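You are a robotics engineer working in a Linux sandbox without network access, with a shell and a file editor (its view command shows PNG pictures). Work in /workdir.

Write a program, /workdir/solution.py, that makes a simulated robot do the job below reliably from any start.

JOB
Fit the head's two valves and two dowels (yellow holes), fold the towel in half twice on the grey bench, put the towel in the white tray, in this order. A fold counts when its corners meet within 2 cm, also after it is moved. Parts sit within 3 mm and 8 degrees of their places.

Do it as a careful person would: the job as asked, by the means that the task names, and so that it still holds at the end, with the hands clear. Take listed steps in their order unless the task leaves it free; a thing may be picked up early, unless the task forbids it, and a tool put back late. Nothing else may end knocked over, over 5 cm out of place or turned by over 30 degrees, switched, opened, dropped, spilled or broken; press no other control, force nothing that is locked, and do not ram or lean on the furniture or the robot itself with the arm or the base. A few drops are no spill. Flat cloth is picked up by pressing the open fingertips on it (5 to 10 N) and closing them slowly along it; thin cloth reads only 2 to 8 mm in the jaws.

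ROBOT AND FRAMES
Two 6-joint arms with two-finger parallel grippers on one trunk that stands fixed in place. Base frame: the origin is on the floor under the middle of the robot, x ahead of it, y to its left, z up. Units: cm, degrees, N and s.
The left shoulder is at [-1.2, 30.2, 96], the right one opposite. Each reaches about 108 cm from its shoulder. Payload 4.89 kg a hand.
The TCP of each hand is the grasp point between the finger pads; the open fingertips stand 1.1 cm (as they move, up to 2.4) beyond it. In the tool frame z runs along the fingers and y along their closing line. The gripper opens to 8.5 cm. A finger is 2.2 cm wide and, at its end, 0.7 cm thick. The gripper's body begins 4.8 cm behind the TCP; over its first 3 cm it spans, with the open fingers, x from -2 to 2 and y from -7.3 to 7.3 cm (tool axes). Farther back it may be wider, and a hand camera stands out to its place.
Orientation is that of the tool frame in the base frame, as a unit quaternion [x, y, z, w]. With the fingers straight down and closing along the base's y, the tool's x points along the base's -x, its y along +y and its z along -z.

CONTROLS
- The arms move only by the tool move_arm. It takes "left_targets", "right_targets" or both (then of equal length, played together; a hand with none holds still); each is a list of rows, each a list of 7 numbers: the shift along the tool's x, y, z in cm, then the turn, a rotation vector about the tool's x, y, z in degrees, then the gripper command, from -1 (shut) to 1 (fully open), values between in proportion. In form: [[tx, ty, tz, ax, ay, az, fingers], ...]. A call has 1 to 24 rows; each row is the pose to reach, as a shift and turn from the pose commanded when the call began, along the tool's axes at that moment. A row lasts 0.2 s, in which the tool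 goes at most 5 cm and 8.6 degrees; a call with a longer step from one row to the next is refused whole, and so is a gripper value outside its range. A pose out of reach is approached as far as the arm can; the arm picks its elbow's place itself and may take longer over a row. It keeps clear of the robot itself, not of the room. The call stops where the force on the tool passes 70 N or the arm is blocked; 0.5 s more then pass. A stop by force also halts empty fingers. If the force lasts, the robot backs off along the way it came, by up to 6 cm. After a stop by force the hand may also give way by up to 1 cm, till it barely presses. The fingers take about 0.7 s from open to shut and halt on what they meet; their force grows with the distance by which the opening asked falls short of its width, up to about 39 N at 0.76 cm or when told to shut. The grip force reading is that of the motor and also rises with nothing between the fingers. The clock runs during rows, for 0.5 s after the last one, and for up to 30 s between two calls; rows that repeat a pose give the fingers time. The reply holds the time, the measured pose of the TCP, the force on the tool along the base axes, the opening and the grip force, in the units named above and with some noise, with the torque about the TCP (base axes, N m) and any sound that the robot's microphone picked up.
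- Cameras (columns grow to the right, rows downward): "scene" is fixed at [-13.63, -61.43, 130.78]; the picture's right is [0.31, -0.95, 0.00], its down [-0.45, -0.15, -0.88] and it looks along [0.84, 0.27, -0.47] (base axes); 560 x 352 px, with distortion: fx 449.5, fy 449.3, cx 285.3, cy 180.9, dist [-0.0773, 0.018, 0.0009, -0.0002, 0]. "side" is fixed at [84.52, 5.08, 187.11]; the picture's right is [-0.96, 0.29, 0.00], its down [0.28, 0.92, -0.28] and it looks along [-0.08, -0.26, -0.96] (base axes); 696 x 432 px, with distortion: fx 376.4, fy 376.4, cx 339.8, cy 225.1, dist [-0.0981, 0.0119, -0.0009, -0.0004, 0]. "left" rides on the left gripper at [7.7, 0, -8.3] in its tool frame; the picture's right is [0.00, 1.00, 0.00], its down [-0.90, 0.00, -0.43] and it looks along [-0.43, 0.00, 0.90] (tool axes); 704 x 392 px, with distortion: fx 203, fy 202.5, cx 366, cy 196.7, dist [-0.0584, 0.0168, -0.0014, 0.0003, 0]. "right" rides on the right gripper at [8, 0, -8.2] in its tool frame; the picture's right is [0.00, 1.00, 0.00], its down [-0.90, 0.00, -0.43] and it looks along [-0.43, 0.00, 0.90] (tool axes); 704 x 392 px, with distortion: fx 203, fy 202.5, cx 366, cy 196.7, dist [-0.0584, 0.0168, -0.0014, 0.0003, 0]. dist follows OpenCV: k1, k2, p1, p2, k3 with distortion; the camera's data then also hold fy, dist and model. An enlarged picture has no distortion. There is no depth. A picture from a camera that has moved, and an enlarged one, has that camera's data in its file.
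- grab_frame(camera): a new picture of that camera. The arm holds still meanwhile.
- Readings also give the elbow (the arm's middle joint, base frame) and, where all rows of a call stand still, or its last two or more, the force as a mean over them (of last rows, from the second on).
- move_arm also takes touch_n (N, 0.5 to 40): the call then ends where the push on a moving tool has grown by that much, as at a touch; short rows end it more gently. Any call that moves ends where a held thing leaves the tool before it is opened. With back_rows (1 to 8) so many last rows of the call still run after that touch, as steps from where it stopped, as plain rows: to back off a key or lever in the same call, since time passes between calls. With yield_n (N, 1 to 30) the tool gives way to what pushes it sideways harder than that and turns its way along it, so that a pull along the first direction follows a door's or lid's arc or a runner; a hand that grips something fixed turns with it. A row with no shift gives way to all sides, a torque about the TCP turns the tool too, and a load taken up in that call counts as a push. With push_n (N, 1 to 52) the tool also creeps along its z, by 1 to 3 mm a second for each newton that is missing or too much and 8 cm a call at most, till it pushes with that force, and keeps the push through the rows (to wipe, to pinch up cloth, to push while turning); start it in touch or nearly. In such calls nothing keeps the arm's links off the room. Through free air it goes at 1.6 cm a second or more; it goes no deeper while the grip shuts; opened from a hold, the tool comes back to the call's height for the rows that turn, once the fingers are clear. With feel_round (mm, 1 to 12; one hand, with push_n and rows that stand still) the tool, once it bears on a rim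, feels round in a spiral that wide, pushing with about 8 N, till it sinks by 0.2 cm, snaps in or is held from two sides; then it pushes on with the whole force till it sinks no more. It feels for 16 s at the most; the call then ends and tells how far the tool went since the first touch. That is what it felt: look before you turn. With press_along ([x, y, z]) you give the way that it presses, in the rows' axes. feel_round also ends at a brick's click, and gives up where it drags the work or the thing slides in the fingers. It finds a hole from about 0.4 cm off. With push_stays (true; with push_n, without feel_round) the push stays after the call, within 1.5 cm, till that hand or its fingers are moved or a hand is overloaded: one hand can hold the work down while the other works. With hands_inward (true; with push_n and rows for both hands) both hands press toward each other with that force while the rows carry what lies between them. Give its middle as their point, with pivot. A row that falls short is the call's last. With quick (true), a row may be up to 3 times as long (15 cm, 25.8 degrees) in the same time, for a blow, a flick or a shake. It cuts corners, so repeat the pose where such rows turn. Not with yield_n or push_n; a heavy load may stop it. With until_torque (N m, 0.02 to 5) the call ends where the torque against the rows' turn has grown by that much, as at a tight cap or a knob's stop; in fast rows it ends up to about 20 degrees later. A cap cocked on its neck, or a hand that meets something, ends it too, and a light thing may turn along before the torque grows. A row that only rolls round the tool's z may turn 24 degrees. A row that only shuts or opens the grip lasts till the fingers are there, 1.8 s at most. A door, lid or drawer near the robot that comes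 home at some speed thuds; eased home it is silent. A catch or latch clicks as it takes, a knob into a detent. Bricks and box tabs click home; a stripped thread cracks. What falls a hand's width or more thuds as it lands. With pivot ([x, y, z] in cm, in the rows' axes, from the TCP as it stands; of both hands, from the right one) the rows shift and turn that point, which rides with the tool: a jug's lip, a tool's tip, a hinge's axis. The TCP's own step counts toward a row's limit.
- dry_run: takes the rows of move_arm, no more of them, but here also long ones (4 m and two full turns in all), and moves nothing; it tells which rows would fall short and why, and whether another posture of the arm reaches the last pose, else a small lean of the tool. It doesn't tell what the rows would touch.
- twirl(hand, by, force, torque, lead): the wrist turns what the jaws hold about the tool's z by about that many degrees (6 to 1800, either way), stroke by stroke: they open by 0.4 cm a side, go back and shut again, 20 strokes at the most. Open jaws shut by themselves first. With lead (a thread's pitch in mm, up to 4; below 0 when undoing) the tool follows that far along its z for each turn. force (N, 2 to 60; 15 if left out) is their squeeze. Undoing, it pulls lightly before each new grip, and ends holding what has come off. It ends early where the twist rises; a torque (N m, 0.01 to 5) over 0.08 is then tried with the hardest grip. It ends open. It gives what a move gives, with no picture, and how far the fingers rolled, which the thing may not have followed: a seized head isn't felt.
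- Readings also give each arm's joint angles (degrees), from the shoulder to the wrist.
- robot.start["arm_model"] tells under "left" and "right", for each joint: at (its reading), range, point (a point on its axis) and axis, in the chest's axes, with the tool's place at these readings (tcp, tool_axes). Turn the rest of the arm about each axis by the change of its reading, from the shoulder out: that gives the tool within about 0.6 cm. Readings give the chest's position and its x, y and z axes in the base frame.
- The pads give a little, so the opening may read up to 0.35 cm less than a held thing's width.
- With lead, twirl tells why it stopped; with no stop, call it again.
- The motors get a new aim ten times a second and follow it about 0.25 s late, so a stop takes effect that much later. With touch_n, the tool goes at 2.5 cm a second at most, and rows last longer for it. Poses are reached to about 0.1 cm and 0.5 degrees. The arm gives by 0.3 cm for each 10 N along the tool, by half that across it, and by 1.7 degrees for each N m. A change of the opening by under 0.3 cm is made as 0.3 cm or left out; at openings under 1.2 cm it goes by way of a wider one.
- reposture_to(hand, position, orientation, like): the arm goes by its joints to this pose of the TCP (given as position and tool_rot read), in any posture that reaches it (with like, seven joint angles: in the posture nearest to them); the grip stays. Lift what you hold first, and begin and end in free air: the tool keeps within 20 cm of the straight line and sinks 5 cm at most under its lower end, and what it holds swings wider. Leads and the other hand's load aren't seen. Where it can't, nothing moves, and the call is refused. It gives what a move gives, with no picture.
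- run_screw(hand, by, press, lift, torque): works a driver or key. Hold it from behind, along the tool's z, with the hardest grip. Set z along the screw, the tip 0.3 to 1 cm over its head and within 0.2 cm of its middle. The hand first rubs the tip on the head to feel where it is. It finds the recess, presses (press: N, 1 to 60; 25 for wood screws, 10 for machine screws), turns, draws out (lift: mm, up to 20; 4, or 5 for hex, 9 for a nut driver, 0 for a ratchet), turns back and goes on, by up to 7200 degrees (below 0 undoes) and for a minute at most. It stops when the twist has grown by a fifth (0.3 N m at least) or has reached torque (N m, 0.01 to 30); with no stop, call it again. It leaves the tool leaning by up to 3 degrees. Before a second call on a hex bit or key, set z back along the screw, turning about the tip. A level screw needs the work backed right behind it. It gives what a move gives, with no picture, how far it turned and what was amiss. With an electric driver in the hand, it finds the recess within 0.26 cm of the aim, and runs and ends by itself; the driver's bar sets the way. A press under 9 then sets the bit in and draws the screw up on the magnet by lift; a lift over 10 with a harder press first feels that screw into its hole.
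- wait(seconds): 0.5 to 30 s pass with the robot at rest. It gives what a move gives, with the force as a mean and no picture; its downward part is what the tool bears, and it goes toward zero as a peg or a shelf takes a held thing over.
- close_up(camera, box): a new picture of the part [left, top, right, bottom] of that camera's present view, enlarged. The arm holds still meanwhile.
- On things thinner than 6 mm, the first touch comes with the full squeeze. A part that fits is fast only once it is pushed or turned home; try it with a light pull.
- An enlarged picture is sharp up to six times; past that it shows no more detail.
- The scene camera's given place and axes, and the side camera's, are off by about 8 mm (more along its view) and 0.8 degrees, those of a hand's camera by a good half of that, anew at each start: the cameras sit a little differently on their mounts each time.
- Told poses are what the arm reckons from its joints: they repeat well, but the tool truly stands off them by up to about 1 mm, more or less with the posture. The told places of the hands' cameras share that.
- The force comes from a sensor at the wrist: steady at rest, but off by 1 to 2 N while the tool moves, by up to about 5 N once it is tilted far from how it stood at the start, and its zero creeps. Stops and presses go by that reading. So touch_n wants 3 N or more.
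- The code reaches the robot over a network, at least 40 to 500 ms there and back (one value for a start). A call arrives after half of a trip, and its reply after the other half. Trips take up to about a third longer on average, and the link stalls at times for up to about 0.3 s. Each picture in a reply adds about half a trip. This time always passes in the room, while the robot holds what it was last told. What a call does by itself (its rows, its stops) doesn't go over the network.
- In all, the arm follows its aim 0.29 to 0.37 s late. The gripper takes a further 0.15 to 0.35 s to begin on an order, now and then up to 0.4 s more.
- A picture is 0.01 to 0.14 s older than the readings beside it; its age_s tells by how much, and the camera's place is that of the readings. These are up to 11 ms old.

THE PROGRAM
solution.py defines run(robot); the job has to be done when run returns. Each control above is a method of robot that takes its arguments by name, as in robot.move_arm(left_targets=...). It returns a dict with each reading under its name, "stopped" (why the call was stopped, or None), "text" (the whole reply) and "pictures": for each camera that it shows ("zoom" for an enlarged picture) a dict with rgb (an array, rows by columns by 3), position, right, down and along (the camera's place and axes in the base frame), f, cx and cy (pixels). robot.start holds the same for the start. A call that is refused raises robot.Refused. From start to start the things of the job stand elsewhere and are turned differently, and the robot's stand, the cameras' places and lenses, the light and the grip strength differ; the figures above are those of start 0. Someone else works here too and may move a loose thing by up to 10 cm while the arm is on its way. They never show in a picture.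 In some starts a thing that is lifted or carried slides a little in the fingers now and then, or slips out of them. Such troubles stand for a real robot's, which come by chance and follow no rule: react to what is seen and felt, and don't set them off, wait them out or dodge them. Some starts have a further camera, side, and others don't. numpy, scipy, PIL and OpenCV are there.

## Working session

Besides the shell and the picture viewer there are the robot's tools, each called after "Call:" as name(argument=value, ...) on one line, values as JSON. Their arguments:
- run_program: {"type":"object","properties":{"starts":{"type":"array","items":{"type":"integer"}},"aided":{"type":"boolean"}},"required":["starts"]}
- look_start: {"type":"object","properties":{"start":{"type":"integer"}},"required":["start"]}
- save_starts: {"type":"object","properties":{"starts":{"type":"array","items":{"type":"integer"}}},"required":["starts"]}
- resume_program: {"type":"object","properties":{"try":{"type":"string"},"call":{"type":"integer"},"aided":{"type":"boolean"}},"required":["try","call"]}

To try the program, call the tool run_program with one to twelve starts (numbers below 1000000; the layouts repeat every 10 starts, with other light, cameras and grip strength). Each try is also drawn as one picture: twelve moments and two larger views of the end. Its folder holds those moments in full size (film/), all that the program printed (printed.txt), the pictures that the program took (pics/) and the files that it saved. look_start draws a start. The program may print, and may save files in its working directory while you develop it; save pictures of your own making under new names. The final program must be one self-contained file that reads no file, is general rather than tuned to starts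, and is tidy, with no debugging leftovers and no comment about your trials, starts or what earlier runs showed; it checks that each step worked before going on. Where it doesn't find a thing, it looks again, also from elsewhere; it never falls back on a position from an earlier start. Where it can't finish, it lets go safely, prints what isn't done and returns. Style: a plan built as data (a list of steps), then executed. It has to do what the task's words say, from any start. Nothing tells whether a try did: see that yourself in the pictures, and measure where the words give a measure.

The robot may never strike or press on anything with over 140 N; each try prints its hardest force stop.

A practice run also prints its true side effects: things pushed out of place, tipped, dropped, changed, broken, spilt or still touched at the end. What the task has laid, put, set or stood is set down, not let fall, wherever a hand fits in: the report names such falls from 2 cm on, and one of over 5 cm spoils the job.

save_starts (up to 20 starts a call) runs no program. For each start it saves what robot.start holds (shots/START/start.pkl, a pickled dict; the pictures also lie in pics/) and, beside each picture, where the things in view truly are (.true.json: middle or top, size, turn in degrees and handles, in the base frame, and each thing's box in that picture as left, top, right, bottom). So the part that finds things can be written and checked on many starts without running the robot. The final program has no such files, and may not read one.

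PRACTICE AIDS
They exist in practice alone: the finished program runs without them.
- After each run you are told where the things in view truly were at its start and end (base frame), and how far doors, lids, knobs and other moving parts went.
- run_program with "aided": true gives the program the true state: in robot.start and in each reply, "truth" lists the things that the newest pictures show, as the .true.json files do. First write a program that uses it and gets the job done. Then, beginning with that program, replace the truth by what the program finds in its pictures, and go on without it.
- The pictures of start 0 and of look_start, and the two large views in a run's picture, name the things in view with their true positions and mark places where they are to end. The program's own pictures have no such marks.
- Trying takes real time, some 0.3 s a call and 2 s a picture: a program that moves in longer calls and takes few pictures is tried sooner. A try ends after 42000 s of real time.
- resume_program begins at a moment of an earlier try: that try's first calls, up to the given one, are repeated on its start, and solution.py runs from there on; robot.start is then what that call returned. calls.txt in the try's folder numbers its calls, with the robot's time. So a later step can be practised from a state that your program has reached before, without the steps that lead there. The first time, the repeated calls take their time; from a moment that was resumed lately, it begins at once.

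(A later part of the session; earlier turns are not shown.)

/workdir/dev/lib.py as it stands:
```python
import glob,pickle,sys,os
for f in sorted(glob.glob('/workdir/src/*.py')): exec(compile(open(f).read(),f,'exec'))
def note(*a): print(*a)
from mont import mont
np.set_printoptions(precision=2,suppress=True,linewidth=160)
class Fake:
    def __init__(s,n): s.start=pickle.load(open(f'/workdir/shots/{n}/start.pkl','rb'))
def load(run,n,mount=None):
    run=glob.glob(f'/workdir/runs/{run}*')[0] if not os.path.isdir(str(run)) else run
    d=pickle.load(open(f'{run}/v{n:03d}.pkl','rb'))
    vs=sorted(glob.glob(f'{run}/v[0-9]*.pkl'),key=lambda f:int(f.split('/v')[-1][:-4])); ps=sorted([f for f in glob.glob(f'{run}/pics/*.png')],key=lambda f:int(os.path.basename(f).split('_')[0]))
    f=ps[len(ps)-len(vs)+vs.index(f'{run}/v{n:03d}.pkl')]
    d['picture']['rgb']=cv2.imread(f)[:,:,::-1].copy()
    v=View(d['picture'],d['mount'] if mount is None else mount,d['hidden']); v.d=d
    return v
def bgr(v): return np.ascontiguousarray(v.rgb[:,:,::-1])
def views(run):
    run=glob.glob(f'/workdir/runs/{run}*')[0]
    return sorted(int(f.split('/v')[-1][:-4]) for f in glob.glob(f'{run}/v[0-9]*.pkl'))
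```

```bash
cd /workdir && cat src/84_towel.py src/90_plan.py; cat dev/dbg.py dev/common.py dev/e33.py dev/ed.py
```

```text
# ---------------------------------------------------------------- folding the towel

TOWEL_VIEWS = (((20, -8), 0), ((0, 25), 45), ((0, 0), 150))
FROM_SIDE = 2.3
TURNED_PINCHES = (0, 30, -30, 60, -60, 180, 150, -150)


def look_at_towel(scene, x=77.0):
    """Notes the towel's outline as the right camera shows it from three sides."""
    rig, views = scene.rig, []
    middle = np.array([x, lane_middle(rig), BENCH])
    if "towel" in rig.obstacles:
        middle[:2] = np.clip(rig.obstacles.pop("towel").middle[:2], (70, -25), (85, -2))
    rig.travel(LEFT, REST[LEFT])
    for lean, yaw in TOWEL_VIEWS[::1 if rig.pose(RIGHT)[5] < 75 else -1]:
        choices = [(more, rig.facing(RIGHT, middle, 45 - more / 2, np.add(lean, (more, 0)), yaw, (0.0, -0.25)))
                   for more in range(0, 26, 5)]
        rig.travel(RIGHT, rig.first_free(RIGHT, choices, FULL_OPENING, 2.0), opening=0.0)
        views.append(rig.zoom(RIGHT, middle, 26))
    scene.towel = Outline(views)
    tw(rig)
    return scene.towel


def corner_spot(corner, way):
    """Where to pinch at a corner for the edge that leaves it anticlockwise (1) or clockwise (-1)."""
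    along, body = corner.inward - 45 * way, corner.inward + 45 * way
    return corner.tip + FROM_SIDE * heading(along) + PINCH_INSET * heading(body), along + 180


def edge_spots(outline, corner):
    """Pairs of spots at a corner and far along an edge from it, those on the calmest cloth first."""
    ends = []
    for way, run in itertools.product((1, -1), range(16, 30, 2)):
        point, along = fit_line(outline.stretch(corner.index, way * run - 2, way * run + 2))
        ends.append((0.0, way, run, (point + PINCH_INSET * cross(UP, along), bearing(way * along))))
    for way, other in itertools.product((1, -1), outline.corners()):
        ends.append((0.1 + 0.04 * min(other.reach, 6), way, outline.run(corner, other, way), corner_spot(other, -way)))
    found = []
    for merit, way, run, (place, outward) in ends:
        span = length(place - corner_spot(corner, way)[0])
        if span > 11 and run < TOWEL_WIDTH + 4:
            passed = outline.stretch(corner.index, *sorted((way * 3, way * (run - 2))))
            passed = passed + np.array([0.1, 0.2, 0.3])[:, None, None] * (outline.middle - passed)
            cost = outline.roughness(circle(place, [0.5, 1.0, 1.5])).mean() + 2 * outline.roughness(passed).mean()
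            found.append((cost - merit - 0.04 * span, (corner_spot(corner, way), (place, outward))))
    return sorted(found, key=lambda pair: pair[0])


def by_hands(spots):
    return dict(zip((RIGHT, LEFT), sorted(spots, key=lambda spot: spot[0] @ heading(125))))


def lane_middle(rig):
    """The y along which the towel is laid out, beside the head."""
    return max(-9.0, *(rig.obstacles[name].corners()[:, 1].max() + TOWEL_WIDTH / 2 + 3 for name in ("head", "pipe")))


def laying(y, span, hanging, lying, dip=3.0):
    """Stations that hang the towel before the bench, brush its hem over the edge and lay this much of it down."""
    way = [(-4, -2), (-4, dip), (7 + dip, dip), (5 + lying, lying - 2.5), (5.5 + lying, lying + 2)]
    return [np.array([FRONT + x, y, BENCH + hanging - down, 0.0, span]) for x, down in way]


def spread(scene):
    """Pinches the towel at a corner and far along its edge, and lays it out so that the opposite edge lies flat."""
    rig, outline = scene.rig, scene.towel or look_at_towel(scene)
    rig.obstacles.pop("loose", None)
    choices = [(cost - 0.2 * min(corner.reach, 8), spots)
               for corner in outline.corners()[:4] for cost, spots in edge_spots(outline, corner)]
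    y, hanging = lane_middle(rig), TOWEL_LENGTH - PINCH_HEM
    for cost, spots in sorted(choices, key=lambda choice: choice[0])[:12]:
        poses = pinch_poses(rig, by_hands(spots), PINCH_OPENING, TURNED_PINCHES)
        note("spots", None, cost, spots, poses)
        if poses:
            grasp = Grasp(rig, poses)
            rising = [grasp.station + [0, 0, 10, 0, 0], np.r_[FRONT + 8, y, BENCH + hanging + 4, 0, grasp.station[4]]]
            if grasp.plan(rising):
                break
    else:
        raise Setback("the hands cannot get at the towel's edge")
    scene.towel = None
    pinch_up(rig, outline, poses)
    grasp.go(*rising, step=2)
    grasp.go(np.r_[rising[1][:4], 26], step=0.2, touch_n=3)
    way = laying(y, grasp.station[4] - 0.5, hanging, 18, 5.0)
    grasp.go(*way, way[-1] - [0, 0, 11, 0, 0])
    grasp.open(4.0)
    grasp.go(grasp.station + [0, 0, 8, 0, 0])
    near_edge(look_at_towel(scene, 72.0))
    scene.folds = 0


def near_edge(outline):
    """The left and right corner of the spread towel's near edge."""
    corners = outline.corners()
    note("corners", None, [(c.tip[:2], round(c.inward), float(c.reach)) for c in corners])
    for left, right in itertools.permutations(corners, 2):
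        if (min(left.reach, right.reach) > 5 and abs(length(right.tip - left.tip) - TOWEL_WIDTH) < 1.0
                and outline.run(left, right, 1) < TOWEL_WIDTH + 3 and abs(wrap(bearing(right.tip - left.tip) + 90)) < 45):
            return left.tip, right.tip
    raise Setback("the towel's near edge does not lie flat")


def packet(outline, width, depth):
    """The corners of the folded towel, anticlockwise from the near left one, if it is neat and of this size."""
    corners = outline.quadrangle()
    sides = np.roll(corners, -1, axis=0) - corners
    excess = np.linalg.norm(sides, axis=1) - [width, depth, width, depth]
    ragged = np.max([(outline.points - corner) @ cross(unit(side), UP) for corner, side in zip(corners, sides)], axis=0)
    note("packet", None, corners[:, :2], excess, ragged.min(), ragged.max())
    if np.abs(excess).max() > 1.3 or np.abs(ragged).max() > 1.3:
        raise Setback("the towel's corners do not meet")
    return corners


def bring_to_front(scene, left, right, depth, overhang):
    """Slides the towel till the edge between these corners juts over the bench's front edge."""
    rig, outline, inward = scene.rig, scene.towel, bearing(right - left) + 90
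    goals = [np.array([FRONT - overhang + depth, lane_middle(rig)])]
    if abs(wrap(inward)) > 25:
        goals.insert(0, np.array([FRONT + 17, lane_middle(rig) + 2]))
    scene.towel = None
    slide(rig, outline, (left + right) / 2 + depth * heading(inward), goals, -wrap(inward))


def edge_poses(left, right, span, inset, height):
    """The hands' poses over the edge between two corners."""
    along = heading(bearing(right - left))
    middle = at_height((left + right) / 2 + inset * cross(UP, along), BENCH + height)
    return {hand: edge_pose(middle - side * span / 2 * along, 0.0, LAYING_LEAN, -side * TOED_IN) for hand, side in SIDES.items()}


def near_corner(view, hand):
    return Outline([view]).extreme(180 - 45 * SIDES[hand])


def align_left_camera(rig, left, right):
    """Corrects the left camera's place by a corner that the right one has measured."""
    rig.travel(RIGHT, REST[RIGHT])
    rig.travel(LEFT, edge_poses(left, right, TOWEL_WIDTH - 2 * FROM_SIDE, 6.5, 7.0)[LEFT], opening=0.0)
    view = rig.look(LEFT)
    rig.mounts[LEFT][:3] += (left - near_corner(view, LEFT)) @ view.axes
    rig.travel(LEFT, REST[LEFT])
    note("left mount", None, rig.mounts[LEFT])


def fold(scene, left, right, whole, depth, overhang):
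    """Takes the edge between two corners, lays the opposite one down and brings the first onto it."""
    rig = scene.rig
    y, span, held = lane_middle(rig), length(right - left) - 2 * FROM_SIDE, overhang - EDGE_GAP
    bring_to_front(scene, left, right, depth, overhang)
    take_overhang(rig, {hand: (y + side * span / 2, -side * TOED_IN) for hand, side in SIDES.items()})
    HOOK("taken")
    scene.folds, grasp = None, Grasp(rig)
    way = laying(y, span, whole - held, whole / 2)
    grasp.go(grasp.station + [3, 0, 10, 0, 0], way[0] + [6, 0, 0, 0, 0], *way[:2], lean=25)
    grasp.go(*way[2:], lean=25, step=1.0)
    expected = at_height([(FRONT + 5, y + side * (span / 2 + FROM_SIDE)) for side in (1, -1)], CLOTH)
    grasp.follow(edge_poses(*expected, span, held + 5.5, 7.0), step=1.0)
    tips = np.array([near_corner(rig.look(hand), hand) for hand in (LEFT, RIGHT)])
    note("tips", None, tips); tw(rig)
    if np.abs(tips - expected).max() > 5.0:
        raise Setback("the towel's lower edge does not lie where it should")
    grasp.follow(edge_poses(*tips, span, held + 1.3, 3.0), edge_poses(*tips, span, held - 0.1, 1.5), step=0.5)
    grasp.open(1.3)
    grasp.follow(*({hand: shifted(pose, back) for hand, pose in grasp.poses.items()}
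                   for back in ((-4, 0, 0.5), (-7, 0, 5))), step=0.7)


def towel_with(scene, folds):
    """The towel's outline, if it still has so many folds."""
    if scene.folds != folds:
        raise Undone("the towel has to be laid out anew")
    return scene.towel or look_at_towel(scene, 70.0)


def fold_once(scene):
    left, right = near_edge(towel_with(scene, 0))
    align_left_camera(scene.rig, left, right)
    fold(scene, left, right, TOWEL_LENGTH, 11.0, 2.0)
    packet(look_at_towel(scene, 72.0), TOWEL_WIDTH, TOWEL_LENGTH / 2)
    scene.folds = 1


def fold_again(scene):
    corners = packet(towel_with(scene, 1), TOWEL_WIDTH, TOWEL_LENGTH / 2)
    fold(scene, corners[3], corners[0], TOWEL_WIDTH, TOWEL_WIDTH / 2, 2.3)
    packet(look_at_towel(scene, 70.0), TOWEL_LENGTH / 2, TOWEL_WIDTH / 2)
    scene.folds = 2


def stow(scene):
    """Takes the folded towel by its short closed side and draws it over the rim into the tray."""
    rig, depth, overhang = scene.rig, TOWEL_LENGTH / 2, 2.2
    hanging = depth - overhang + EDGE_GAP

    def over(beyond, height):
        tray = rig.obstacles["tray"]
        ahead = wrap(2 * (tray.yaw + 90)) / 2
        place = at_height(tray.middle + (TRAY_SIZE[0] / 2 - beyond) * heading(ahead + 90), BENCH + Tray.FLOOR + height)
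        choices = [(tilt + 3 * toe, make_pose(place, tilt * heading(ahead - 90) + toe * heading(ahead), ahead))
                   for tilt in range(-10, 41, 5) for toe in range(0, 25, 2)]
        return rig.first_free(RIGHT, choices, 2.0, min(1.5, height / 3))

    def carry(*poses, step):
        stopped = rig.move(RIGHT, *poses, step=step)
        note("carry", None, poses[-1], stopped, rig.opening(RIGHT))
        check_hold(rig, RIGHT)

    corners = packet(towel_with(scene, 2), depth, TOWEL_WIDTH / 2)
    bring_to_front(scene, corners[3], corners[0], depth / 2, overhang)
    take_overhang(rig, {RIGHT: (lane_middle(rig) - 1.5, 90)})
    scene.folds, start, end = None, rig.pose(RIGHT)[:3], (TRAY_SIZE[0] - depth) / 2 + hanging - 1.0
    carry(make_pose(start + (1, 0, 2), (25, 0), 90), make_pose(start + (4, 0, 5), yaw=90),
          make_pose(start + (12, 0, hanging - 3), yaw=90), make_pose(start + (12, 0, hanging + 4), yaw=90),
          over(-21, hanging + 3), step=1.3)
    tray = find_tray([rig.look(RIGHT)])
    note("tray", None, tray and (tray.middle, tray.yaw), rig.obstacles["tray"].middle)
    carry(over(-17, hanging - 1), over(-2, 9), over(6, 9), over(13, 5), over(end - 0.5, 1.8), step=1.0)
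    rig.grip(RIGHT, 1.6)
    rig.move(RIGHT, over(end + 0.5, 3), over(end + 1.5, 3.5), over(end + 1.5, 8), step=0.7)
    views = []
    for wish in ((0.3, 0.0, -1.0), (0.0, -0.3, -1.0)):
        views.append(rig.inspect(RIGHT, circle(rig.obstacles["tray"].middle + 2 * UP, 14.0, 8), 32, wish, views))
    tw(rig)
    packet(Outline(views, CLOTH + Tray.FLOOR), TOWEL_WIDTH / 2, depth)


# ---------------------------------------------------------------- the plan

Step = namedtuple("Step", "name action tries")
PLAN = [Step("set the first valve into its guide", set_valve, 6),
        Step("press the first valve home", press_home, 5),
        Step("set the second valve into its guide", set_valve, 6),
        Step("press the second valve home", press_home, 5),
        Step("set the first dowel into its hole", set_dowel, 6),
        Step("press the first dowel home", press_home, 5),
        Step("set the second dowel into its hole", set_dowel, 6),
        Step("press the second dowel home", press_home, 5),
        Step("spread the towel", spread, 3),
        Step("fold the towel in half", fold_once, 1),
        Step("fold the towel in half again", fold_again, 1),
        Step("put the towel in the tray", stow, 1)]


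def execute(scene, plan):
    """Goes through the steps, again where one fails, and gives those that are not done."""
    index, tries = 0, [step.tries for step in plan]
    while index < len(plan) and tries[index] > 0:
        tries[index] -= 1
        try:
            note("STEP " + plan[index].name)
            plan[index].action(scene)
            index += 1
        except (Setback, scene.rig.robot.Refused) as setback:
            print(f"{plan[index].name}: {setback}")
            note("SETBACK", str(setback))
            index -= isinstance(setback, Undone)
            back_off(scene)
    return plan[index:]


def run(robot):
    scene = Scene(Rig(robot))
    scene.rig.travel(LEFT, REST[LEFT])
    left_over = execute(scene, PLAN)
    for hand, pose in REST.items():
        scene.rig.travel(hand, pose)
    for step in left_over:
        print("not done:", step.name)
# ---- development hooks
import pickle, time
ARM_MODEL={'left': {'at': [31.33, 24.16, 0.0, 69.09, 93.24, 90.09, 31.34], 'range': [[-170.0, 170.0], [-95.0, 112.0], [0.0, 0.0], [2.0, 164.0], [-66.0, 273.0], [-170.0, 170.0], [-175.0, 175.0]], 'point': [[6.0, 42.0, 0.0], [-1.18, 30.21, 0.0], [-1.18, 30.21, 0.0], [20.5, 32.36, 38.78], [53.93, 12.01, 36.55], [47.32, 1.16, 36.55], [55.87, -4.03, 26.55]], 'axis': [[0.0, 0.0, -1.0], [0.52, 0.8542, 0.0], [0.0, 0.0, 0.0], [0.52, 0.8542, 0.0], [-0.52, -0.8542, 0.0], [0.8542, -0.52, -0.0003], [-0.0006, -0.0015, 1.0]], 'slides': [False, False, False, False, False, False, False], 'tcp': [55.88, -4.01, 12.34], 'tool_axes': [[-1.0, -0.0001, -0.0006], [-0.0001, 1.0, 0.0015], [0.0006, 0.0015, -1.0]]}, 'right': {'at': [-38.17, -15.92, 0.0, 119.69, 103.8, 89.96, -38.13], 'range': [[-170.0, 170.0], [-95.0, 112.0], [0.0, 0.0], [2.0, 164.0], [-66.0, 273.0], [-170.0, 170.0], [-175.0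, 175.0]], 'point': [[6.0, -42.0, 0.0], [14.53, -31.15, 0.0], [14.53, -31.15, 0.0], [-2.73, -34.25, 40.87], [27.2, -57.78, 31.54], [35.05, -47.79, 31.54], [42.92, -53.97, 21.55]], 'axis': [[0.0, 0.0, 1.0], [0.618, 0.7862, 0.0], [0.0, 0.0, 0.0], [0.618, 0.7862, 0.0], [-0.618, -0.7862, 0.0], [-0.7862, 0.618, -0.0006], [0.0009, 0.0001, -1.0]], 'slides': [False, False, False, False, False, False, False], 'tcp': [42.93, -53.97, 7.34], 'tool_axes': [[-1.0, 0.0007, -0.0009], [0.0007, 1.0, 0.0001], [0.0009, 0.0001, -1.0]]}}
def P(*a): print(*[np.round(x,2).tolist() if isinstance(x,(np.ndarray,float,np.floating)) else x for x in a],flush=True)
def tru(rig,name):
    return [t for t in (rig.truth or []) if t['name']==name]
_call=Rig.call
def _c(self,control,**k):
    r=_call(self,control,**k)
    if r.get('truth'): self.truth=r['truth']
    self.ncall=getattr(self,'ncall',0)+1
    known=('stopped','text','truth','pictures','time_s','chest position','chest axes')
    extra={a:b for a,b in r.items() if a not in known and not a.startswith(('left_','right_')) and 'joints allow' not in a and not a.startswith('stopped')}
    if control=='move_arm' and (extra or (r['stopped'] and 'as much as was asked' not in r['stopped'])): L('   [%d]'%self.ncall,str(r['stopped'])[:110],str(extra)[:200])
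    return r
Rig.call=_c; Rig.truth=None
_view=Rig.view
def _v(self,camera,picture):
    v=_view(self,camera,picture)
    p={a:b for a,b in picture.items() if a!='rgb'}
    pickle.dump(dict(picture=p,mount=self.mounts.get(camera,np.zeros(6)),hidden=v.hidden,truth=self.truth,camera=camera,poses={h:self.pose(h) for h in self.arms},openings={h:self.opening(h) for h in self.arms}),open('v%03d.pkl'%self.ncall,'wb'))
    return v
Rig.view=_v
RIGS=[]
_init=Rig.__init__
def _i(self,robot):
    _init(self,robot); RIGS.append(self); self.truth=robot.start.get('truth')
Rig.__init__=_i
LOG=open('log.txt','w')
def _r(x):
    if isinstance(x,(np.ndarray,float,np.floating)): return np.round(x,2).tolist()
    if isinstance(x,dict): return {k:_r(v) for k,v in x.items()}
    if isinstance(x,(list,tuple)): return [_r(v) for v in x]
    return x
def L(*a): print(*[_r(x) for x in a],file=LOG,flush=True)
def note(tag,part=None,*a):
    rig=RIGS[-1]; extra=[]
    if isinstance(part,Part):
        extra=[part.kind.name]
        ts=[t for t in rig.truth or [] if 'lapped' in t['name'] or 'dowel' in t['name']]
        if ts:
            t=min(ts,key=lambda t:length(part.middle-t['centre'])); extra+=['<',t['name'][:5],part.middle-t['centre'],'tilt',t['tilt'],round(angle_between(part.axis,-UP)),'>']
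        else: extra+=[part.middle]
    elif part is not None: extra=[part]
    L(getattr(rig,'ncall',0),'%.0fs'%rig.state['time_s'],tag,*extra,*a)
def setup(robot):
    if 'arm_model' not in robot.start: robot.start['arm_model']=ARM_MODEL
    for h in (LEFT,RIGHT):
        if h not in robot.start['pictures']:
            robot.start['pictures'][h]=robot.grab_frame(camera=h)['pictures'][h]
    rig=Rig(robot); rig.truth=robot.start.get('truth')
    rig.obstacles=dict(bench=Box.spanning((57.4,-74.5,0),(109.6,16.8,73)),wall=Box.spanning((-50,-100,0),(130,-75,250)),back=Box.spanning((110,-100,0),(130,100,250)),shelf=Box.spanning((69.7,20,0),(115,120,200)))
    if rig.truth:
        for t in tru(rig,'scraped cylinder head'): rig.obstacles['head']=Box(t['centre'],t['size'],t['yaw'])
    return rig
def towel(rig):
    t=tru(rig,'towel')[0]; P('towel',t['own_corners'],t['lies_open'],t['top_z']); return np.array(t['own_corners'])
def st(rig,h,tag=''):
    s=rig.state; P(tag,rig.ncall,s['time_s'],rig.pose(h),'F',s[h+'_contact_force'],'o',s[h+'_opening'],s[h+'_grasp_force'])

CAL={0: ([[64.062, -35.73, 83.03], [72.681, -38.622, 83.03]], [-0.143, 0.962, -0.144, -0.114, -0.356, -0.351]), 1: ([[74.197, -46.166, 83.03], [65.973, -42.316, 83.03]], [-0.022, 0.096, 0.791, -0.256, -0.267, -0.042]), 2: ([[70.937, -39.364, 83.03], [66.62, -47.353, 83.03]], [-0.303, 0.71, 0.055, -0.205, -0.049, -0.112]), 3: ([[68.963, -42.487, 83.03], [74.094, -34.994, 83.03]], [0.09, -0.14, 0.493, 0.308, -0.506, -0.135]), 4: ([[73.585, -36.205, 83.03], [65.752, -31.612, 83.03]], [0.16, 0.105, 0.301, 0.064, -0.177, 0.379]), 5: ([[70.53, -51.306, 83.03], [77.957, -46.083, 83.03]], [0.345, 0.2, -0.629, 0.633, 0.497, 0.209]), 6: ([[72.07, -47.807, 83.03], [68.8, -39.336, 83.03]], [0.378, 0.096, 0.672, -0.199, -0.027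, 0.675]), 7: ([[74.956, -37.355, 83.03], [65.883, -37.639, 83.03]], [-0.321, -0.287, 0.39, 0.106, -0.907, -0.317]), 8: ([[66.763, -39.344, 83.03], [74.051, -44.759, 83.03]], [-0.245, 0.313, -0.518, -0.243, -0.011, -0.103]), 9: ([[73.898, -42.679, 83.03], [64.926, -44.059, 83.03]], [0.099, 0.178, -0.251, 0.074, -0.067, 0.145])}
def resumed(robot,n=3):
    rig=setup(robot); rig.obstacles={}
    for h in (LEFT,RIGHT):
        if rig.opening(h)<1.5: rig.asked[h]=0.0
    scene=Scene(rig); rig.mounts[RIGHT]=np.array(CAL[n][1]); scene.note_head(Head(np.array(CAL[n][0])))
    return rig,scene
def tw(rig,tag=''):
    t=tru(rig,'towel')[0]; C=np.array(t['own_corners']); L('  TOWEL',tag,C,t['lies_open'],t['top_z']); return C
def peek(rig,tag,at,r=14,cams=('scene',)):
    for c in cams:
        if c in (LEFT,RIGHT): rig.look(c); continue
        if c not in PEEK: PEEK[c]=rig.look(c)
        p=PEEK[c].project(np.array(at,float)); k=r*PEEK[c].focal[0]/length(at-PEEK[c].place)
        rig.view(c,rig.call('close_up',camera=c,box=[max(0,int(v)) for v in (*(p-[k*1.4,k]),*(p+[k*1.4,k]))])['pictures']['zoom'])
    return tw(rig,tag)
PEEK={}
def HOOK(tag):
    rig=RIGS[-1]
    if tag in ('before','look','down'): rig.look(LEFT); rig.look(RIGHT); C=tw(rig,tag)
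    else: rig.look('scene'); C=tw(rig,tag)
    return dict(zip((RIGHT,LEFT),sorted(C[np.argsort(C[:,2])[:2]],key=lambda c:c[1])))
def corners(rig,o):
    tw(rig); cs=o.corners(); note('corners',None,[(c.tip[:2].round(1).tolist(),round(c.inward),float(c.reach)) for c in cs]); return cs
def run(robot):
    scene=Scene(Rig(robot)); scene.rig.travel(LEFT,REST[LEFT]); scene.survey()
    L('CAL',scene.head.holes if hasattr(scene.head,'holes') else None,scene.rig.mounts[RIGHT])
    execute(scene,PLAN[8:])
def sub(f,a,b):
    f='/workdir/'+f; s=open(f).read(); assert a in s,(f,a); open(f,'w').write(s.replace(a,b,1))
def swap(f,start,end,b):
    f='/workdir/'+f; s=open(f).read(); i=s.index(start); j=s.index(end,i+1) if end else len(s); open(f,'w').write(s[:i]+b+s[j:])
```

```bash
cd /workdir && cat src/52_boxes.py src/56_scene.py; cat dev/show.py; ls; ls tries 2>/dev/null | tail -12
```

```text
# ---------------------------------------------------------------- finding the block and the tray

BENCH_LOW, BENCH_HIGH = np.array([57.3, -74.5]), np.array([109.6, 16.8])
BLOCK_SIZE, TRAY_SIZE = (14.0, 5.0, 3.6), (28.0, 21.5, 2.8)


def warmth(view):
    """How much redder than the picture's greys each pixel is: wood is warm, the towel is cold."""
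    image = view.smooth(0.7) + 3
    ratio = np.log(image[..., 0] / image[..., 2])
    greys = ratio[(np.abs(ratio) < 0.3) & (image[..., 1] > 25)]
    return ratio - np.float32(np.percentile(greys, 30) if len(greys) else 0)


def woodness(view):
    return np.clip((warmth(view) - 0.42) / 0.12, -1, 1) * view.open_part()


def blueness(view):
    return np.clip((-warmth(view) - 0.3) / 0.1, -1, 1) * view.open_part()


def whiteness(view):
    shade, free = np.log(view.smooth(0.7).min(axis=2) + 3), view.open_part()
    chart = Chart(BENCH_LOW, BENCH_HIGH, 1)
    on_bench = chart.draw(view, shade, BENCH)[chart.draw(view, free * (np.abs(warmth(view)) < 0.4), BENCH) > 0.99]
    if len(on_bench) < 50:
        return 0 * free
    return np.clip((shade - np.float32(np.percentile(on_bench, 45)) - 0.25) / 0.1, -1, 1) * free


def find_box(views, likeness, size):
    """The box of this size on the bench whose outline best encloses what looks like it, or None."""
    marks = [likeness(view) for view in views]
    chart = Chart(BENCH_LOW - 3, BENCH_HIGH - [0, 10], 3)
    drawn = np.array([chart.draw(view, mark, BENCH + size[2]) for view, mark in zip(views, marks)])
    agreed = (drawn.sum(axis=0) > 0.3 * np.abs(drawn).sum(axis=0) + 0.1).astype(np.uint8)
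    lines = outlines(cv2.morphologyEx(agreed, cv2.MORPH_OPEN, np.ones((7, 7), np.uint8)))
    if not lines or cv2.contourArea(lines[0]) < 0.3 * size[0] * size[1] * chart.scale ** 2:
        return None
    middle, _, yaw = cv2.minAreaRect(chart.place(lines[0]).astype(np.float32))
    sums = [np.cumsum(np.pad(mark, 1), axis=1) for mark in marks]

    def box(values):
        return Box((*values[:2], BENCH + size[2] / 2), size, values[2])

    def enclosed(values):
        total = 0.0
        for view, running in zip(views, sums):
            hull = cv2.convexHull(view.project(box(values).corners()).astype(np.float32))[:, 0] + [0.5, 1]
            line = np.vstack([np.linspace(a, b, 40) for a, b in zip(hull, np.roll(hull, -1, axis=0))])
            along = ndimage.map_coordinates(running, ((line[1:] + line[:-1]) / 2).T[::-1], order=1, mode="nearest")
            total += along @ np.diff(line[:, 1])
        return total

    fits = [climb(enclosed, (*middle, yaw + quarter), (0.6, 0.6, 3.0)) for quarter in (0, 90)]
    return box(max(fits, key=lambda fit: fit[1])[0])


def find_tray(views):
    tray = find_box(views, whiteness, TRAY_SIZE)
    for blur in (0.4, 0.15) if tray else ():
        tray, _ = Edges(views, tray.middle, blur, None).fit(
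            lambda values: Tray((*values[:2], BENCH + TRAY_SIZE[2] / 2), TRAY_SIZE, values[2]),
            (*tray.middle[:2], tray.yaw), (2 * blur, 2 * blur, 4 * blur))
    return tray


def find_heap(views):
    """A box round all that is blue."""
    chart = Chart(BENCH_LOW, BENCH_HIGH, 2)
    votes = sum(chart.draw(view, blueness(view), BENCH + 1) for view in views)
    lines = outlines(votes > 0.5)
    if not lines:
        raise Setback("the towel is not to be seen")
    middle, size, yaw = cv2.minAreaRect(chart.place(lines[0]).astype(np.float32))
    return Box((*middle, BENCH + 2.0), (*size, 4.0), yaw)


# ---------------------------------------------------------------- the scene

ROOM = {"bench": Box.spanning((*BENCH_LOW, 0), (*BENCH_HIGH, BENCH)),
        "side wall": Box.spanning((-50, -100, 0), (130, -75, 250)),
        "back wall": Box.spanning((110, -100, 0), (130, 100, 250)),
        "shelf": Box.spanning((69.7, 20, 0), (115, 120, 200))}
REST = {LEFT: make_pose((42, 20, 100)), RIGHT: make_pose((50, -50, 105))}
LOOKOUTS = np.array([(58, -52, 104, 15, 0, 0), (66, -64, 100, 0, -18, 90), (88, -64, 100, 12, -18, 90),
                     (88, -38, 104, 12, 0, 0), (74, -22, 106, 10, 5, 0), (74, -52, 104, 0, -10, 0)], float)
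RING_VIEWS = ((28, (25, 0), 0, (0, -0.2)), (20, (25, 0), 0, (0.6, -0.3)), (20, (25, 0), 0, (-0.6, -0.3)),
              (20, (5, 15), 70, (0, -0.2)), (20, (5, -15), -70, (0, -0.2)), (19, (-8, 0), 0, (0, -0.45)))
PEGS = [(along, across, 3.8) for along in (-4.8, 4.8) for across in (-1.7, 1.7)]


class Scene:
    """What has been seen of the things on the bench."""

    def __init__(self, rig):
        self.rig, self.head, self.views = rig, None, []
        self.loose, self.fitted, self.in_fingers = [], {}, None
        self.towel, self.folds = None, None
        rig.obstacles.update(ROOM)

    def held(self):
        """The part in the right hand, where it is now."""
        return self.in_fingers and self.in_fingers[0].carried(self.in_fingers[1], self.rig.pose(RIGHT))

    def note_held(self, part):
        pose = self.rig.pose(RIGHT)
        self.in_fingers = part and (part, pose)
        spheres = part.spheres() if part else np.zeros((0, 4))
        self.rig.arms[RIGHT].load = np.c_[(spheres[:, :3] - pose[:3]) @ axes_of(pose), spheres[:, 3]]

    def overview(self, pose):
        self.rig.travel(RIGHT, pose, opening=0.0)
        lens = self.rig.lens(RIGHT, pose)
        box = [*(lens.centre - [1.0, 0.9] * lens.focal), *(lens.centre + [1.0, 0.22] * lens.focal)]
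        reply = self.rig.call("close_up", camera=RIGHT, box=[max(int(v), 0) for v in box])
        return self.rig.view(RIGHT, reply["pictures"]["zoom"])

    def note_head(self, head):
        self.head = head
        self.rig.obstacles.update(head.boxes())
        for bore, kind in self.fitted.items():
            self.rig.obstacles[bore] = Spheres(self.seated(kind, bore).spheres())

    def seated(self, kind, bore):
        return Part(kind, self.head.mouth(bore) + (kind.length - kind.sunk) * UP, -UP)

    def calibrate(self):
        """Finds the head, and from several views of its rings how the right camera sits on its hand."""
        rig = self.rig
        pair = next(filter(None, (ring_pair(yellow_rings(self.overview(pose)), 1.0) for pose in LOOKOUTS)), None)
        if pair is None:
            raise Setback("the head's yellow holes are not to be seen")
        holes = np.array([centre for centre, _ in pair])
        middle, views = holes.mean(axis=0), []
        rig.obstacles["head"] = Box(middle - 5 * UP, (26, 26, 10))
        for distance, lean, yaw, off_axis in RING_VIEWS:
            pose = rig.facing(RIGHT, middle, distance, lean, yaw, off_axis)
            if rig.clearance(RIGHT, pose, 0.0) > 1.0:
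                rig.travel(RIGHT, pose)
                views.append(rig.zoom(RIGHT, middle, 6.2))
        holes, rig.mounts[RIGHT] = fit_rings(views, holes)
        self.note_head(Head.seen_in([View(view.picture, rig.mounts[RIGHT]) for view in views], holes))

    def follow_head(self):
        """Checks that the head is where it was, and looks for it if it is not. Gives the view that shows it."""
        rig = self.rig
        view = rig.zoom(RIGHT, self.head.middle, 6.2)
        head = self.head.followed(view)
        for pose in [rig.facing(RIGHT, self.head.middle, 30, (0, 0), 0, (0, -0.4)), *LOOKOUTS]:
            if head:
                break
            pair = ring_pair(yellow_rings(self.overview(pose)), 0.5)
            if pair:
                holes = at_height([centre for centre, _ in pair], self.head.middle[2])
                view = rig.inspect(RIGHT, circle(holes.mean(axis=0), 5.0, 4), 24, -UP)
                head = Head.seen_in([view], holes).followed(view)
        if not head:
            raise Setback("the head is not to be seen")
        self.note_head(head)
        return view

    def survey(self):
        """Looks over the bench from several sides and notes what is in the arms' way."""
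        obstacles = self.rig.obstacles
        if self.head is None:
            self.calibrate()
        self.views = [self.overview(pose) for pose in LOOKOUTS]
        self.follow_head()
        views = self.views_past("head", "pipe")
        block, tray = find_box(views, woodness, BLOCK_SIZE), find_tray(views)
        if block is None or tray is None:
            raise Setback("the block or the tray is not to be seen")
        obstacles.update(block=block, tray=tray, towel=find_heap(views))
        edges = Edges(views, block.middle, 0.06)
        fits = [edges.fit_standing(Part(DOWEL, block.middle + block.axes @ peg, -UP), 0.15) for peg in PEGS]
        self.loose = [part for part, score in sorted(fits, key=lambda fit: -fit[1]) if score > 0.27]

    def views_past(self, *names):
        """The views of the last survey with these things blotted out."""
        hidden = [self.rig.obstacles[name].corners(0.1) for name in names]
        return [View(view.picture, self.rig.mounts[RIGHT], view.hidden + hidden) for view in self.views]

    def lying(self, kind):
        """The parts of about this kind that the last survey shows on the bench, best first."""
        found = find_lying(self.views_past("head", "pipe", "towel", "block", "tray"), kind, BENCH)
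        for part, score in found[:4]:
            note("guess", part, score)
        return [part for part, score in found[:4] if score > 0.25]

    def strayed(self, kind):
        """The parts of about this kind that the last survey shows on top of other things."""
        for name, level in (("tray", BENCH + Tray.FLOOR), ("head", DECK), ("block", BENCH + BLOCK_SIZE[2])):
            for part, score in find_lying(self.views, kind, level, self.rig.obstacles[name])[:2]:
                if score > 0.3:
                    yield part

    def avoid_all_but(self, part):
        self.loose = [other for other in self.loose if length(other.middle - part.middle) > 1.5]
        self.rig.obstacles["loose"] = Spheres(np.vstack([np.zeros((1, 4)), *(other.spheres() for other in self.loose)]))


import sys; sys.path.insert(0,'/workdir/dev')
from lib import *
# show.py cols scale run:n,n,n run:n ...   (n=all for all)
ims=[];labs=[]
if os.path.exists('/tmp/m.png'): os.remove('/tmp/m.png')
for a in sys.argv[3:]:
    run,ns=a.split(':')
    vs=views(run)
    for n in (vs if ns=='all' else [vs[int(k)] if int(k)<0 else int(k) for k in ns.split(',')]):
        im=bgr(load(run,n))
        if os.environ.get('G'): im=(255*(im/255.)**float(os.environ['G'])).astype(np.uint8)
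        ims.append(im); labs.append(f'{run}:{n}')
mont(ims,'/tmp/m.png',int(sys.argv[1]),float(sys.argv[2]),labs)
__pycache__
build.sh
dev
pics
runs
shots
solution.py
src
start0
```

```bash
cd /workdir && cat src/60_fitting.py
```

```text
# ---------------------------------------------------------------- fitting valves and dowels

Hold = namedtuple("Hold", "slant swing depth side")
STEM_SLANT = 55
HOVER = 3.5
FOR_MOVING_ONLY = 10.0


def width_at(part, hold):
    return 2 * (part.kind.top_radius if hold.depth < part.kind.shank else part.kind.radius)


def jaw_for(part, hold):
    return width_at(part, hold) + 0.75


def stands(part):
    return part.axis[2] < -0.9


def hold_pose(part, hold):
    """The pose in which the fingers close on a part, and how far they reach past its axis.

    They meet it at a depth under its top and at a slant to its axis, swung about that axis,
    with the camera on the side of its top (1) or of its tip (-1).
    """
    inward = heading(0) if stands(part) else unit(part.axis * part.axis[2] - UP)
    inward = turn(hold.swing * part.axis) @ inward
    cos, sin, _ = heading(hold.slant)
    along, outward = cos * part.axis + sin * inward, hold.side * (cos * inward - sin * part.axis)
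    axes = np.c_[outward, cross(along, outward), along]
    place = part.at(hold.depth)
    floor = part.tip[2] if stands(part) else part.top[2] - part.kind.top_radius
    lowest = place[2] - np.abs(axes[2, :2]) @ [1.1, jaw_for(part, hold) / 2 + 0.68]
    bite = min(0.3, (floor + 0.06 - lowest) / along[2])
    return pose_from(place + bite * along, axes), bite


def holds_for(part):
    """Ways to hold a part, each with its cost."""
    if stands(part):
        return [(0.04 * slant + 0.3 * (side < 0), Hold(slant, swing, 0.35 - 0.012 * slant, side))
                for slant in (0, 8, 16, 24, 32) for swing in range(0, 360, 15) for side in (1, -1)]
    if part.kind == DOWEL:
        return [(0.05 * abs(swing), Hold(50, swing, 0.0, 1)) for swing in (0, 10, -10)]
    holds = [(0.03 * abs(swing), Hold(STEM_SLANT, swing, part.kind.shank + 1.4, 1)) for swing in (0, 8, -8, 16, -16)]
    for slant, swing, side in itertools.product(range(52, 125, 6), range(-40, 41, 4), (1, -1)):
        cost = FOR_MOVING_ONLY + 0.02 * abs(swing) + 0.01 * abs(slant - 82) + 0.5 * (side < 0)
        holds += [(cost + 0.2 * farther, Hold(slant, swing, 4.1 - 0.02 * slant + farther, side)) for farther in (0, 1, 2, 3.5)]
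        holds += [(cost + 1.0, Hold(slant, swing, at_rim, side)) for at_rim in (-0.4, 0.5)]
    return holds


def best_hold(rig, part):
    """The cheapest hold for which the hand has room, with its cost."""
    arm, things, best = rig.arms[RIGHT], rig.surroundings(RIGHT, ["bench"]), (np.inf, None)
    for cost, hold in sorted(holds_for(part)):
        if cost + 0.3 > best[0]:
            break
        (pose, bite), jaw = hold_pose(part, hold), jaw_for(part, hold)
        if bite < (0.25 if hold.depth < part.kind.shank else 0.15 - 0.6 * abs(heading(hold.slant)[0])):
            continue
        pose = arm.unwound(pose)
        room = min(arm.clearance(shifted(pose, rise * UP), jaw, things) for rise in (0.0, HOVER))
        if room > 0.05 and arm.clearance(pose, jaw, [ROOM["bench"]]) > -0.1:
            best = min(best, (cost + 0.5 / min(room, 1.5) + 0.002 * abs(pose[5]), hold), key=lambda pair: pair[0])
    return best


def bringing(pose, held, goal, spin):
    """The pose at which the held part lies like the goal, with the hand turned by spin about the vertical."""
    axis = turn(spin * UP) @ held.axis
    change = turn(angle_between(axis, goal.axis) * unit(cross(axis, goal.axis))) @ turn(spin * UP)
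    return pose_from(goal.tip + change @ (pose[:3] - held.tip), change @ axes_of(pose))


def measured(views, part, kinds):
    """The part as close views show it, and how well they show it."""
    for blur, slides in ((0.1, (0.0, -0.5, 0.5)), (0.035, (0.0,))):
        edges = Edges(views, part.middle, blur)
        if stands(part):
            part, score = edges.fit_standing(part, 2 * blur)
            continue
        starts = [Part(kind, at_height(part.at(slide), part.top[2] + kind.top_radius - part.kind.top_radius), part.axis)
                  for kind in kinds for slide in slides]
        part, score = max((edges.fit_lying(start, 2 * blur) for start in starts),
                          key=lambda fit: fit[1] + 0.2 * fit[0].kind.top_radius)
    return part, score


def single_out(scene, guesses, kinds):
    """The first of the guessed parts that close views confirm, and those views."""
    for guess in guesses:
        views = []
        for wish in ((0.25, 0.0, -1.0), 0.6 * guess.axis - UP):
            views.append(scene.rig.inspect(RIGHT, guess.spheres()[::2, :3], 24, wish, views))
        part, score = measured(views, guess, kinds)
        note("close", part, score)
        scene.avoid_all_but(guess)
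        if score > 0.36:
            return part, views
    raise Setback("no part is where one seemed to be")


def check_held(scene):
    """Makes sure that the part is still in the fingers, and sees whether it has slid in them."""
    rig, part = scene.rig, scene.held()
    if rig.opening(RIGHT) < 2 * part.kind.radius - 0.25:
        raise Setback(f"the {part.kind.name} is not in the fingers")
    pose = rig.pose(RIGHT)
    axes, view = axes_of(pose), rig.zoom(RIGHT, part.at(1.0), 2.2)

    def slid(values):
        change = turn(10 * values[3] * axes[:, 1])
        return Part(part.kind, pose[:3] + change @ (part.top - pose[:3]) + axes @ values[:3], change @ part.axis)

    values = np.zeros(4)
    for blur in (0.08, 0.03):
        edges = Edges([view], part.top, blur, (0.0, 1.0, 0.4))
        values, score = climb(lambda v: edges.score(slid(v)) - 0.1 * length(v), values, np.full(4, 2 * blur))
    _, unmoved = climb(lambda v: edges.score(slid([*v, 0.0])) - 3.0 * length(v) ** 2, np.zeros(3), np.full(3, 0.04))
    note("in hand", part, score, unmoved, values, edges.agreement(slid(values)))
    if score > unmoved + 0.12:
        scene.note_held(slid(values * [1, 0, 1, 1]))
        note("SLID", scene.held())


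def pick(scene, part, views, kinds):
    """Takes a part up. Tells whether it can be fitted as it is held."""
    rig = scene.rig
    cost, hold = best_hold(rig, part)
    note("hold", None, cost, hold)
    if hold is None:
        raise Setback(f"the hand has no room at the {part.kind.name}")
    rig.travel(RIGHT, shifted(hold_pose(part, hold)[0], HOVER * UP), opening=jaw_for(part, hold))
    view = rig.zoom(RIGHT, part.at(1.5), 1.5 + 0.3 * part.kind.length)
    seen, _ = measured([view, *views], part, kinds)
    shown = Edges([view], seen.middle, 0.07).agreement(seen)[:2].max()
    note("last", seen, shown)
    if shown < 0.25:
        raise Setback(f"the {part.kind.name} has moved")
    if seen.kind != part.kind:
        return pick(scene, seen, [view, *views], [seen.kind])
    part, (pose, _) = seen, hold_pose(seen, hold)
    rig.move(RIGHT, shifted(pose, 2.5 * UP), pose, step=0.4, touch_n=4)
    if length(rig.pose(RIGHT)[:3] - pose[:3]) > 0.3:
        raise Setback(f"something is in the way at the {part.kind.name}")
    note("down", None, rig.pose(RIGHT) - pose, rig.force(RIGHT))
    if abs(rig.grip(RIGHT, 0.0) - width_at(part, hold)) > 0.3:
        note("missed", None, rig.opening(RIGHT))
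        rig.grip(RIGHT, jaw_for(part, hold))
        raise Setback(f"the fingers missed the {part.kind.name}")
    pose = rig.pose(RIGHT)
    between_pads = np.eye(3) - np.outer(*[axes_of(pose)[:, 1]] * 2)
    scene.note_held(Part(part.kind, pose[:3] + between_pads @ (part.top - pose[:3]), between_pads @ part.axis))
    rig.shift(RIGHT, HOVER * UP, step=0.4)
    check_held(scene)
    return hold.slant == STEM_SLANT


def let_go(scene, gap, away):
    rig = scene.rig
    rig.grip(RIGHT, rig.opening(RIGHT) + gap)
    scene.note_held(None)
    clear = shifted(rig.pose(RIGHT), away)
    if rig.move(RIGHT, clear, step=0.4):
        rig.move(RIGHT, clear, step=0.4)


def free_place(scene):
    """Where and how the held part can be laid so that the hand can take it as it has to for fitting."""
    rig, arm, held = scene.rig, scene.rig.arms[RIGHT], scene.held()
    things = rig.surroundings(RIGHT, ["bench"])
    places = at_height(Chart(BENCH_LOW + 9, BENCH_HIGH - 9, 1 / 3).places.reshape(-1, 2), BENCH + 1)
    rooms = np.min([thing.distance(places) for thing in things], axis=0)
    order = np.argsort(np.linalg.norm(places - held.middle, axis=1) - 5 * np.minimum(rooms, 10.0))
    for needed, k, spin in itertools.product((1.8, 0.7), order[rooms[order] > 5.0], sorted(range(-180, 180, 30), key=abs)):
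        yaw = bearing(held.axis) + spin
        goal, *rolled = [Part.lying(held.kind, places[k] - held.kind.length / 2 * heading(yaw + roll), yaw + roll)
                         for roll in (0, -12, 12)]
        poses = [bringing(rig.pose(RIGHT), held, goal, spin)]
        poses += [hold_pose(part, Hold(STEM_SLANT, 0, part.kind.shank + 1.4, 1))[0] for part in rolled]
        if all(arm.clearance(arm.unwound(shifted(pose, rise * UP)), rig.opening(RIGHT) + 0.8, things) > needed
               for pose in poses for rise in (0.0, HOVER)):
            return goal, poses[0]
    raise Setback(f"there is no free place for the {held.kind.name}")


def lay_aside(scene):
    rig = scene.rig
    goal, pose = free_place(scene)
    rig.travel(RIGHT, shifted(pose, HOVER * UP))
    check_held(scene)
    rig.move(RIGHT, bringing(rig.pose(RIGHT), scene.held(), goal, 0.0), step=0.3, touch_n=4)
    note("laid", goal, rig.pose(RIGHT) - pose)
    let_go(scene, 0.8, HOVER * UP)
    return goal


def upright_over(scene, bore, spin=0.0):
    """The pose at which the held part stands with its tip at the mouth of a bore."""
    held = scene.held()
    goal = Part(held.kind, scene.head.mouth(bore) + held.kind.length * UP, -UP)
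    return scene.rig.arms[RIGHT].unwound(bringing(scene.rig.pose(RIGHT), held, goal, spin))


def approach(scene, bore, rise):
    """Brings the held part upright near its bore, with the yellow holes in view."""
    rig = scene.rig
    outward = unit(at_height(scene.head.mouth(bore) - scene.head.middle, 0.0))
    choices = []
    for spin in range(-180, 180, 10):
        pose = upright_over(scene, bore, spin)
        camera_side = unit(at_height(axes_of(pose)[:, 0], 0.0))
        lookout = shifted(pose, rise + 1.5 * UP - 4.5 * camera_side)
        if min(rig.clearance(RIGHT, np.r_[end[:5], end[5] + turned], 1.5, ["head", "pipe", *scene.fitted])
               for end in (shifted(pose, -2 * UP), lookout) for turned in (-6, 6)) > 1.5:
            wished = 1.0 if scene.held().kind in VALVES else -0.5
            choices.append((abs(camera_side @ outward - wished) + 0.003 * abs(pose[5]), lookout))
    lookout = rig.first_free(RIGHT, choices, 1.0, 1.0)
    rig.travel(RIGHT, lookout)
    scene.follow_head()
    if length(rig.pose(RIGHT)[:3] - lookout[:3]) > 1.0:
        raise Setback("the head has moved")
    check_held(scene)


def find_bore(rig, pose, depth, push):
    """Feels for a bore's mouth with the held part's tip, round the pose at which it should be there."""
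    down = [float(v) for v in -rig.tool(RIGHT)[1][2]]
    for attempt, width in enumerate((3, 3, 3, 4, 6)):
        aim = shifted(pose, 0.1 * bool(attempt) * heading(120 * attempt))
        rig.move(RIGHT, shifted(aim, 0.3 * UP), step=0.3)
        rig.move(RIGHT, shifted(aim, -1.5 * depth * UP), step=0.12, touch_n=4)
        note("touch", None, rig.pose(RIGHT) - pose, rig.force(RIGHT))
        for manner in ({"yield_n": 2}, {"feel_round": width}):
            if rig.pose(RIGHT)[2] > pose[2] - depth:
                rig.stand(RIGHT, 8, press_along=down, push_n=push, **manner)
                note("felt", None, rig.pose(RIGHT) - pose, rig.force(RIGHT))
        if rig.pose(RIGHT)[2] < pose[2] - depth:
            return True
        rig.shift(RIGHT, (pose[2] + 0.3 - rig.pose(RIGHT)[2]) * UP, step=0.3)
    return False


def insert(scene, bore):
    """Sets the held part into its bore and lets go of it."""
    rig, kind = scene.rig, scene.held().kind
    rise = (DECK + 2.0 - scene.head.mouth(bore)[2]) * UP
    approach(scene, bore, rise)
    pose = upright_over(scene, bore)
    if rig.move(RIGHT, shifted(pose, rise), step=1.5) or rig.move(RIGHT, shifted(pose, 0.6 * UP), step=0.5, touch_n=4):
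        raise Setback(f"the {kind.name} did not get to its bore")
    if not find_bore(rig, pose, *((0.9, 7) if kind in VALVES else (0.3, 16))):
        rig.move(RIGHT, shifted(pose, rise), step=0.5)
        raise Setback(f"the {kind.name} did not find its bore")
    let_go(scene, 0.4, -5.0 * axes_of(pose)[:, 2])
    rig.shift(RIGHT, 3.0 * UP)
    scene.fitted[bore] = kind
    scene.note_head(scene.head)


def set_valve(scene):
    kinds = [kind for kind in VALVES if kind not in scene.fitted.values()]
    if scene.held():
        guesses = [lay_aside(scene)]
    else:
        scene.survey()
        lying = scene.lying(kinds[-1])
        scene.loose += lying[:len(kinds)]
        guesses = itertools.chain(lying, scene.strayed(kinds[-1]))
    for _ in range(3):
        if pick(scene, *single_out(scene, guesses, kinds), kinds):
            return insert(scene, "big guide" if scene.held().kind == BIG_VALVE else "small guide")
        guesses = [lay_aside(scene)]
    raise Setback("the valve cannot be held as it has to be")


def set_dowel(scene):
    if not scene.held():
        scene.survey()
        guesses = scene.loose or itertools.chain(scene.lying(DOWEL), scene.strayed(DOWEL))
        pick(scene, *single_out(scene, guesses, [DOWEL]), [DOWEL])
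    insert(scene, next(bore for bore in ("first hole", "second hole") if bore not in scene.fitted))


def shows_seated(scene, bore):
    """Whether a close view shows the rim of the part in this bore where it belongs."""
    scene.rig.inspect(RIGHT, circle(scene.head.middle, 4.5, 4), 22, -UP)
    view = scene.follow_head()
    part = scene.seated(scene.fitted[bore], bore)
    note("seat", part, Edges([view], part.top, 0.04).agreement(part))
    return Edges([view], part.top, 0.04).agreement(part)[1] > 0.3


def press_home(scene):
    """Presses on the part last set in with the shut fingertips, and checks that it is down at its place."""
    rig, (bore, kind) = scene.rig, list(scene.fitted.items())[-1]
    forces = (8,) if kind in VALVES else (15, 30, 48)
    if not shows_seated(scene, bore):
        forces = (5,) + forces
    top = scene.seated(kind, bore).top
    if kind in VALVES:
        top = top + 0.2 * unit(at_height(scene.head.middle - top, 0.0))
    above = make_pose(at_height(top, DECK + 4.5), yaw=wrap(2 * bearing(scene.head.middle - top) + 180) / 2)
    rig.travel(RIGHT, above, opening=0.0)
    rig.move(RIGHT, np.r_[top - 0.5 * UP, above[3:]], step=0.25, touch_n=4)
    for force in (*forces, 3):
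        if -0.3 < rig.pose(RIGHT)[2] - top[2] < 0.75:
            rig.stand(RIGHT, 9, push_n=force, yield_n=2)
        note("pressed", None, rig.pose(RIGHT)[2] - top[2], rig.force(RIGHT))
    proud = rig.pose(RIGHT)[2] - top[2]
    rig.move(RIGHT, above, step=1.0)
    if abs(proud) > 0.2 or not shows_seated(scene, bore):
        before = scene.head.middle
        if shows_seated(scene, bore) and 0 < proud < 0.75 or length(scene.head.middle - before) > 0.3:
            raise Setback(f"the {kind.name} is not yet home")
        del scene.fitted[bore], rig.obstacles[bore]
        raise Undone(f"the {kind.name} is not in its bore")


def back_off(scene):
    """Gets the right hand clear of the work after a setback."""
    rig, held = scene.rig, scene.held()
    rig.stand(RIGHT, 3)
    if held and rig.opening(RIGHT) < 2 * held.kind.radius - 0.25:
        scene.note_held(None)
    for _ in range(4):
        if rig.clearance(RIGHT, rig.pose(RIGHT), rig.opening(RIGHT), ["side wall"]) < 1.5:
            rig.shift(RIGHT, 2.5 * UP, step=0.5)
```

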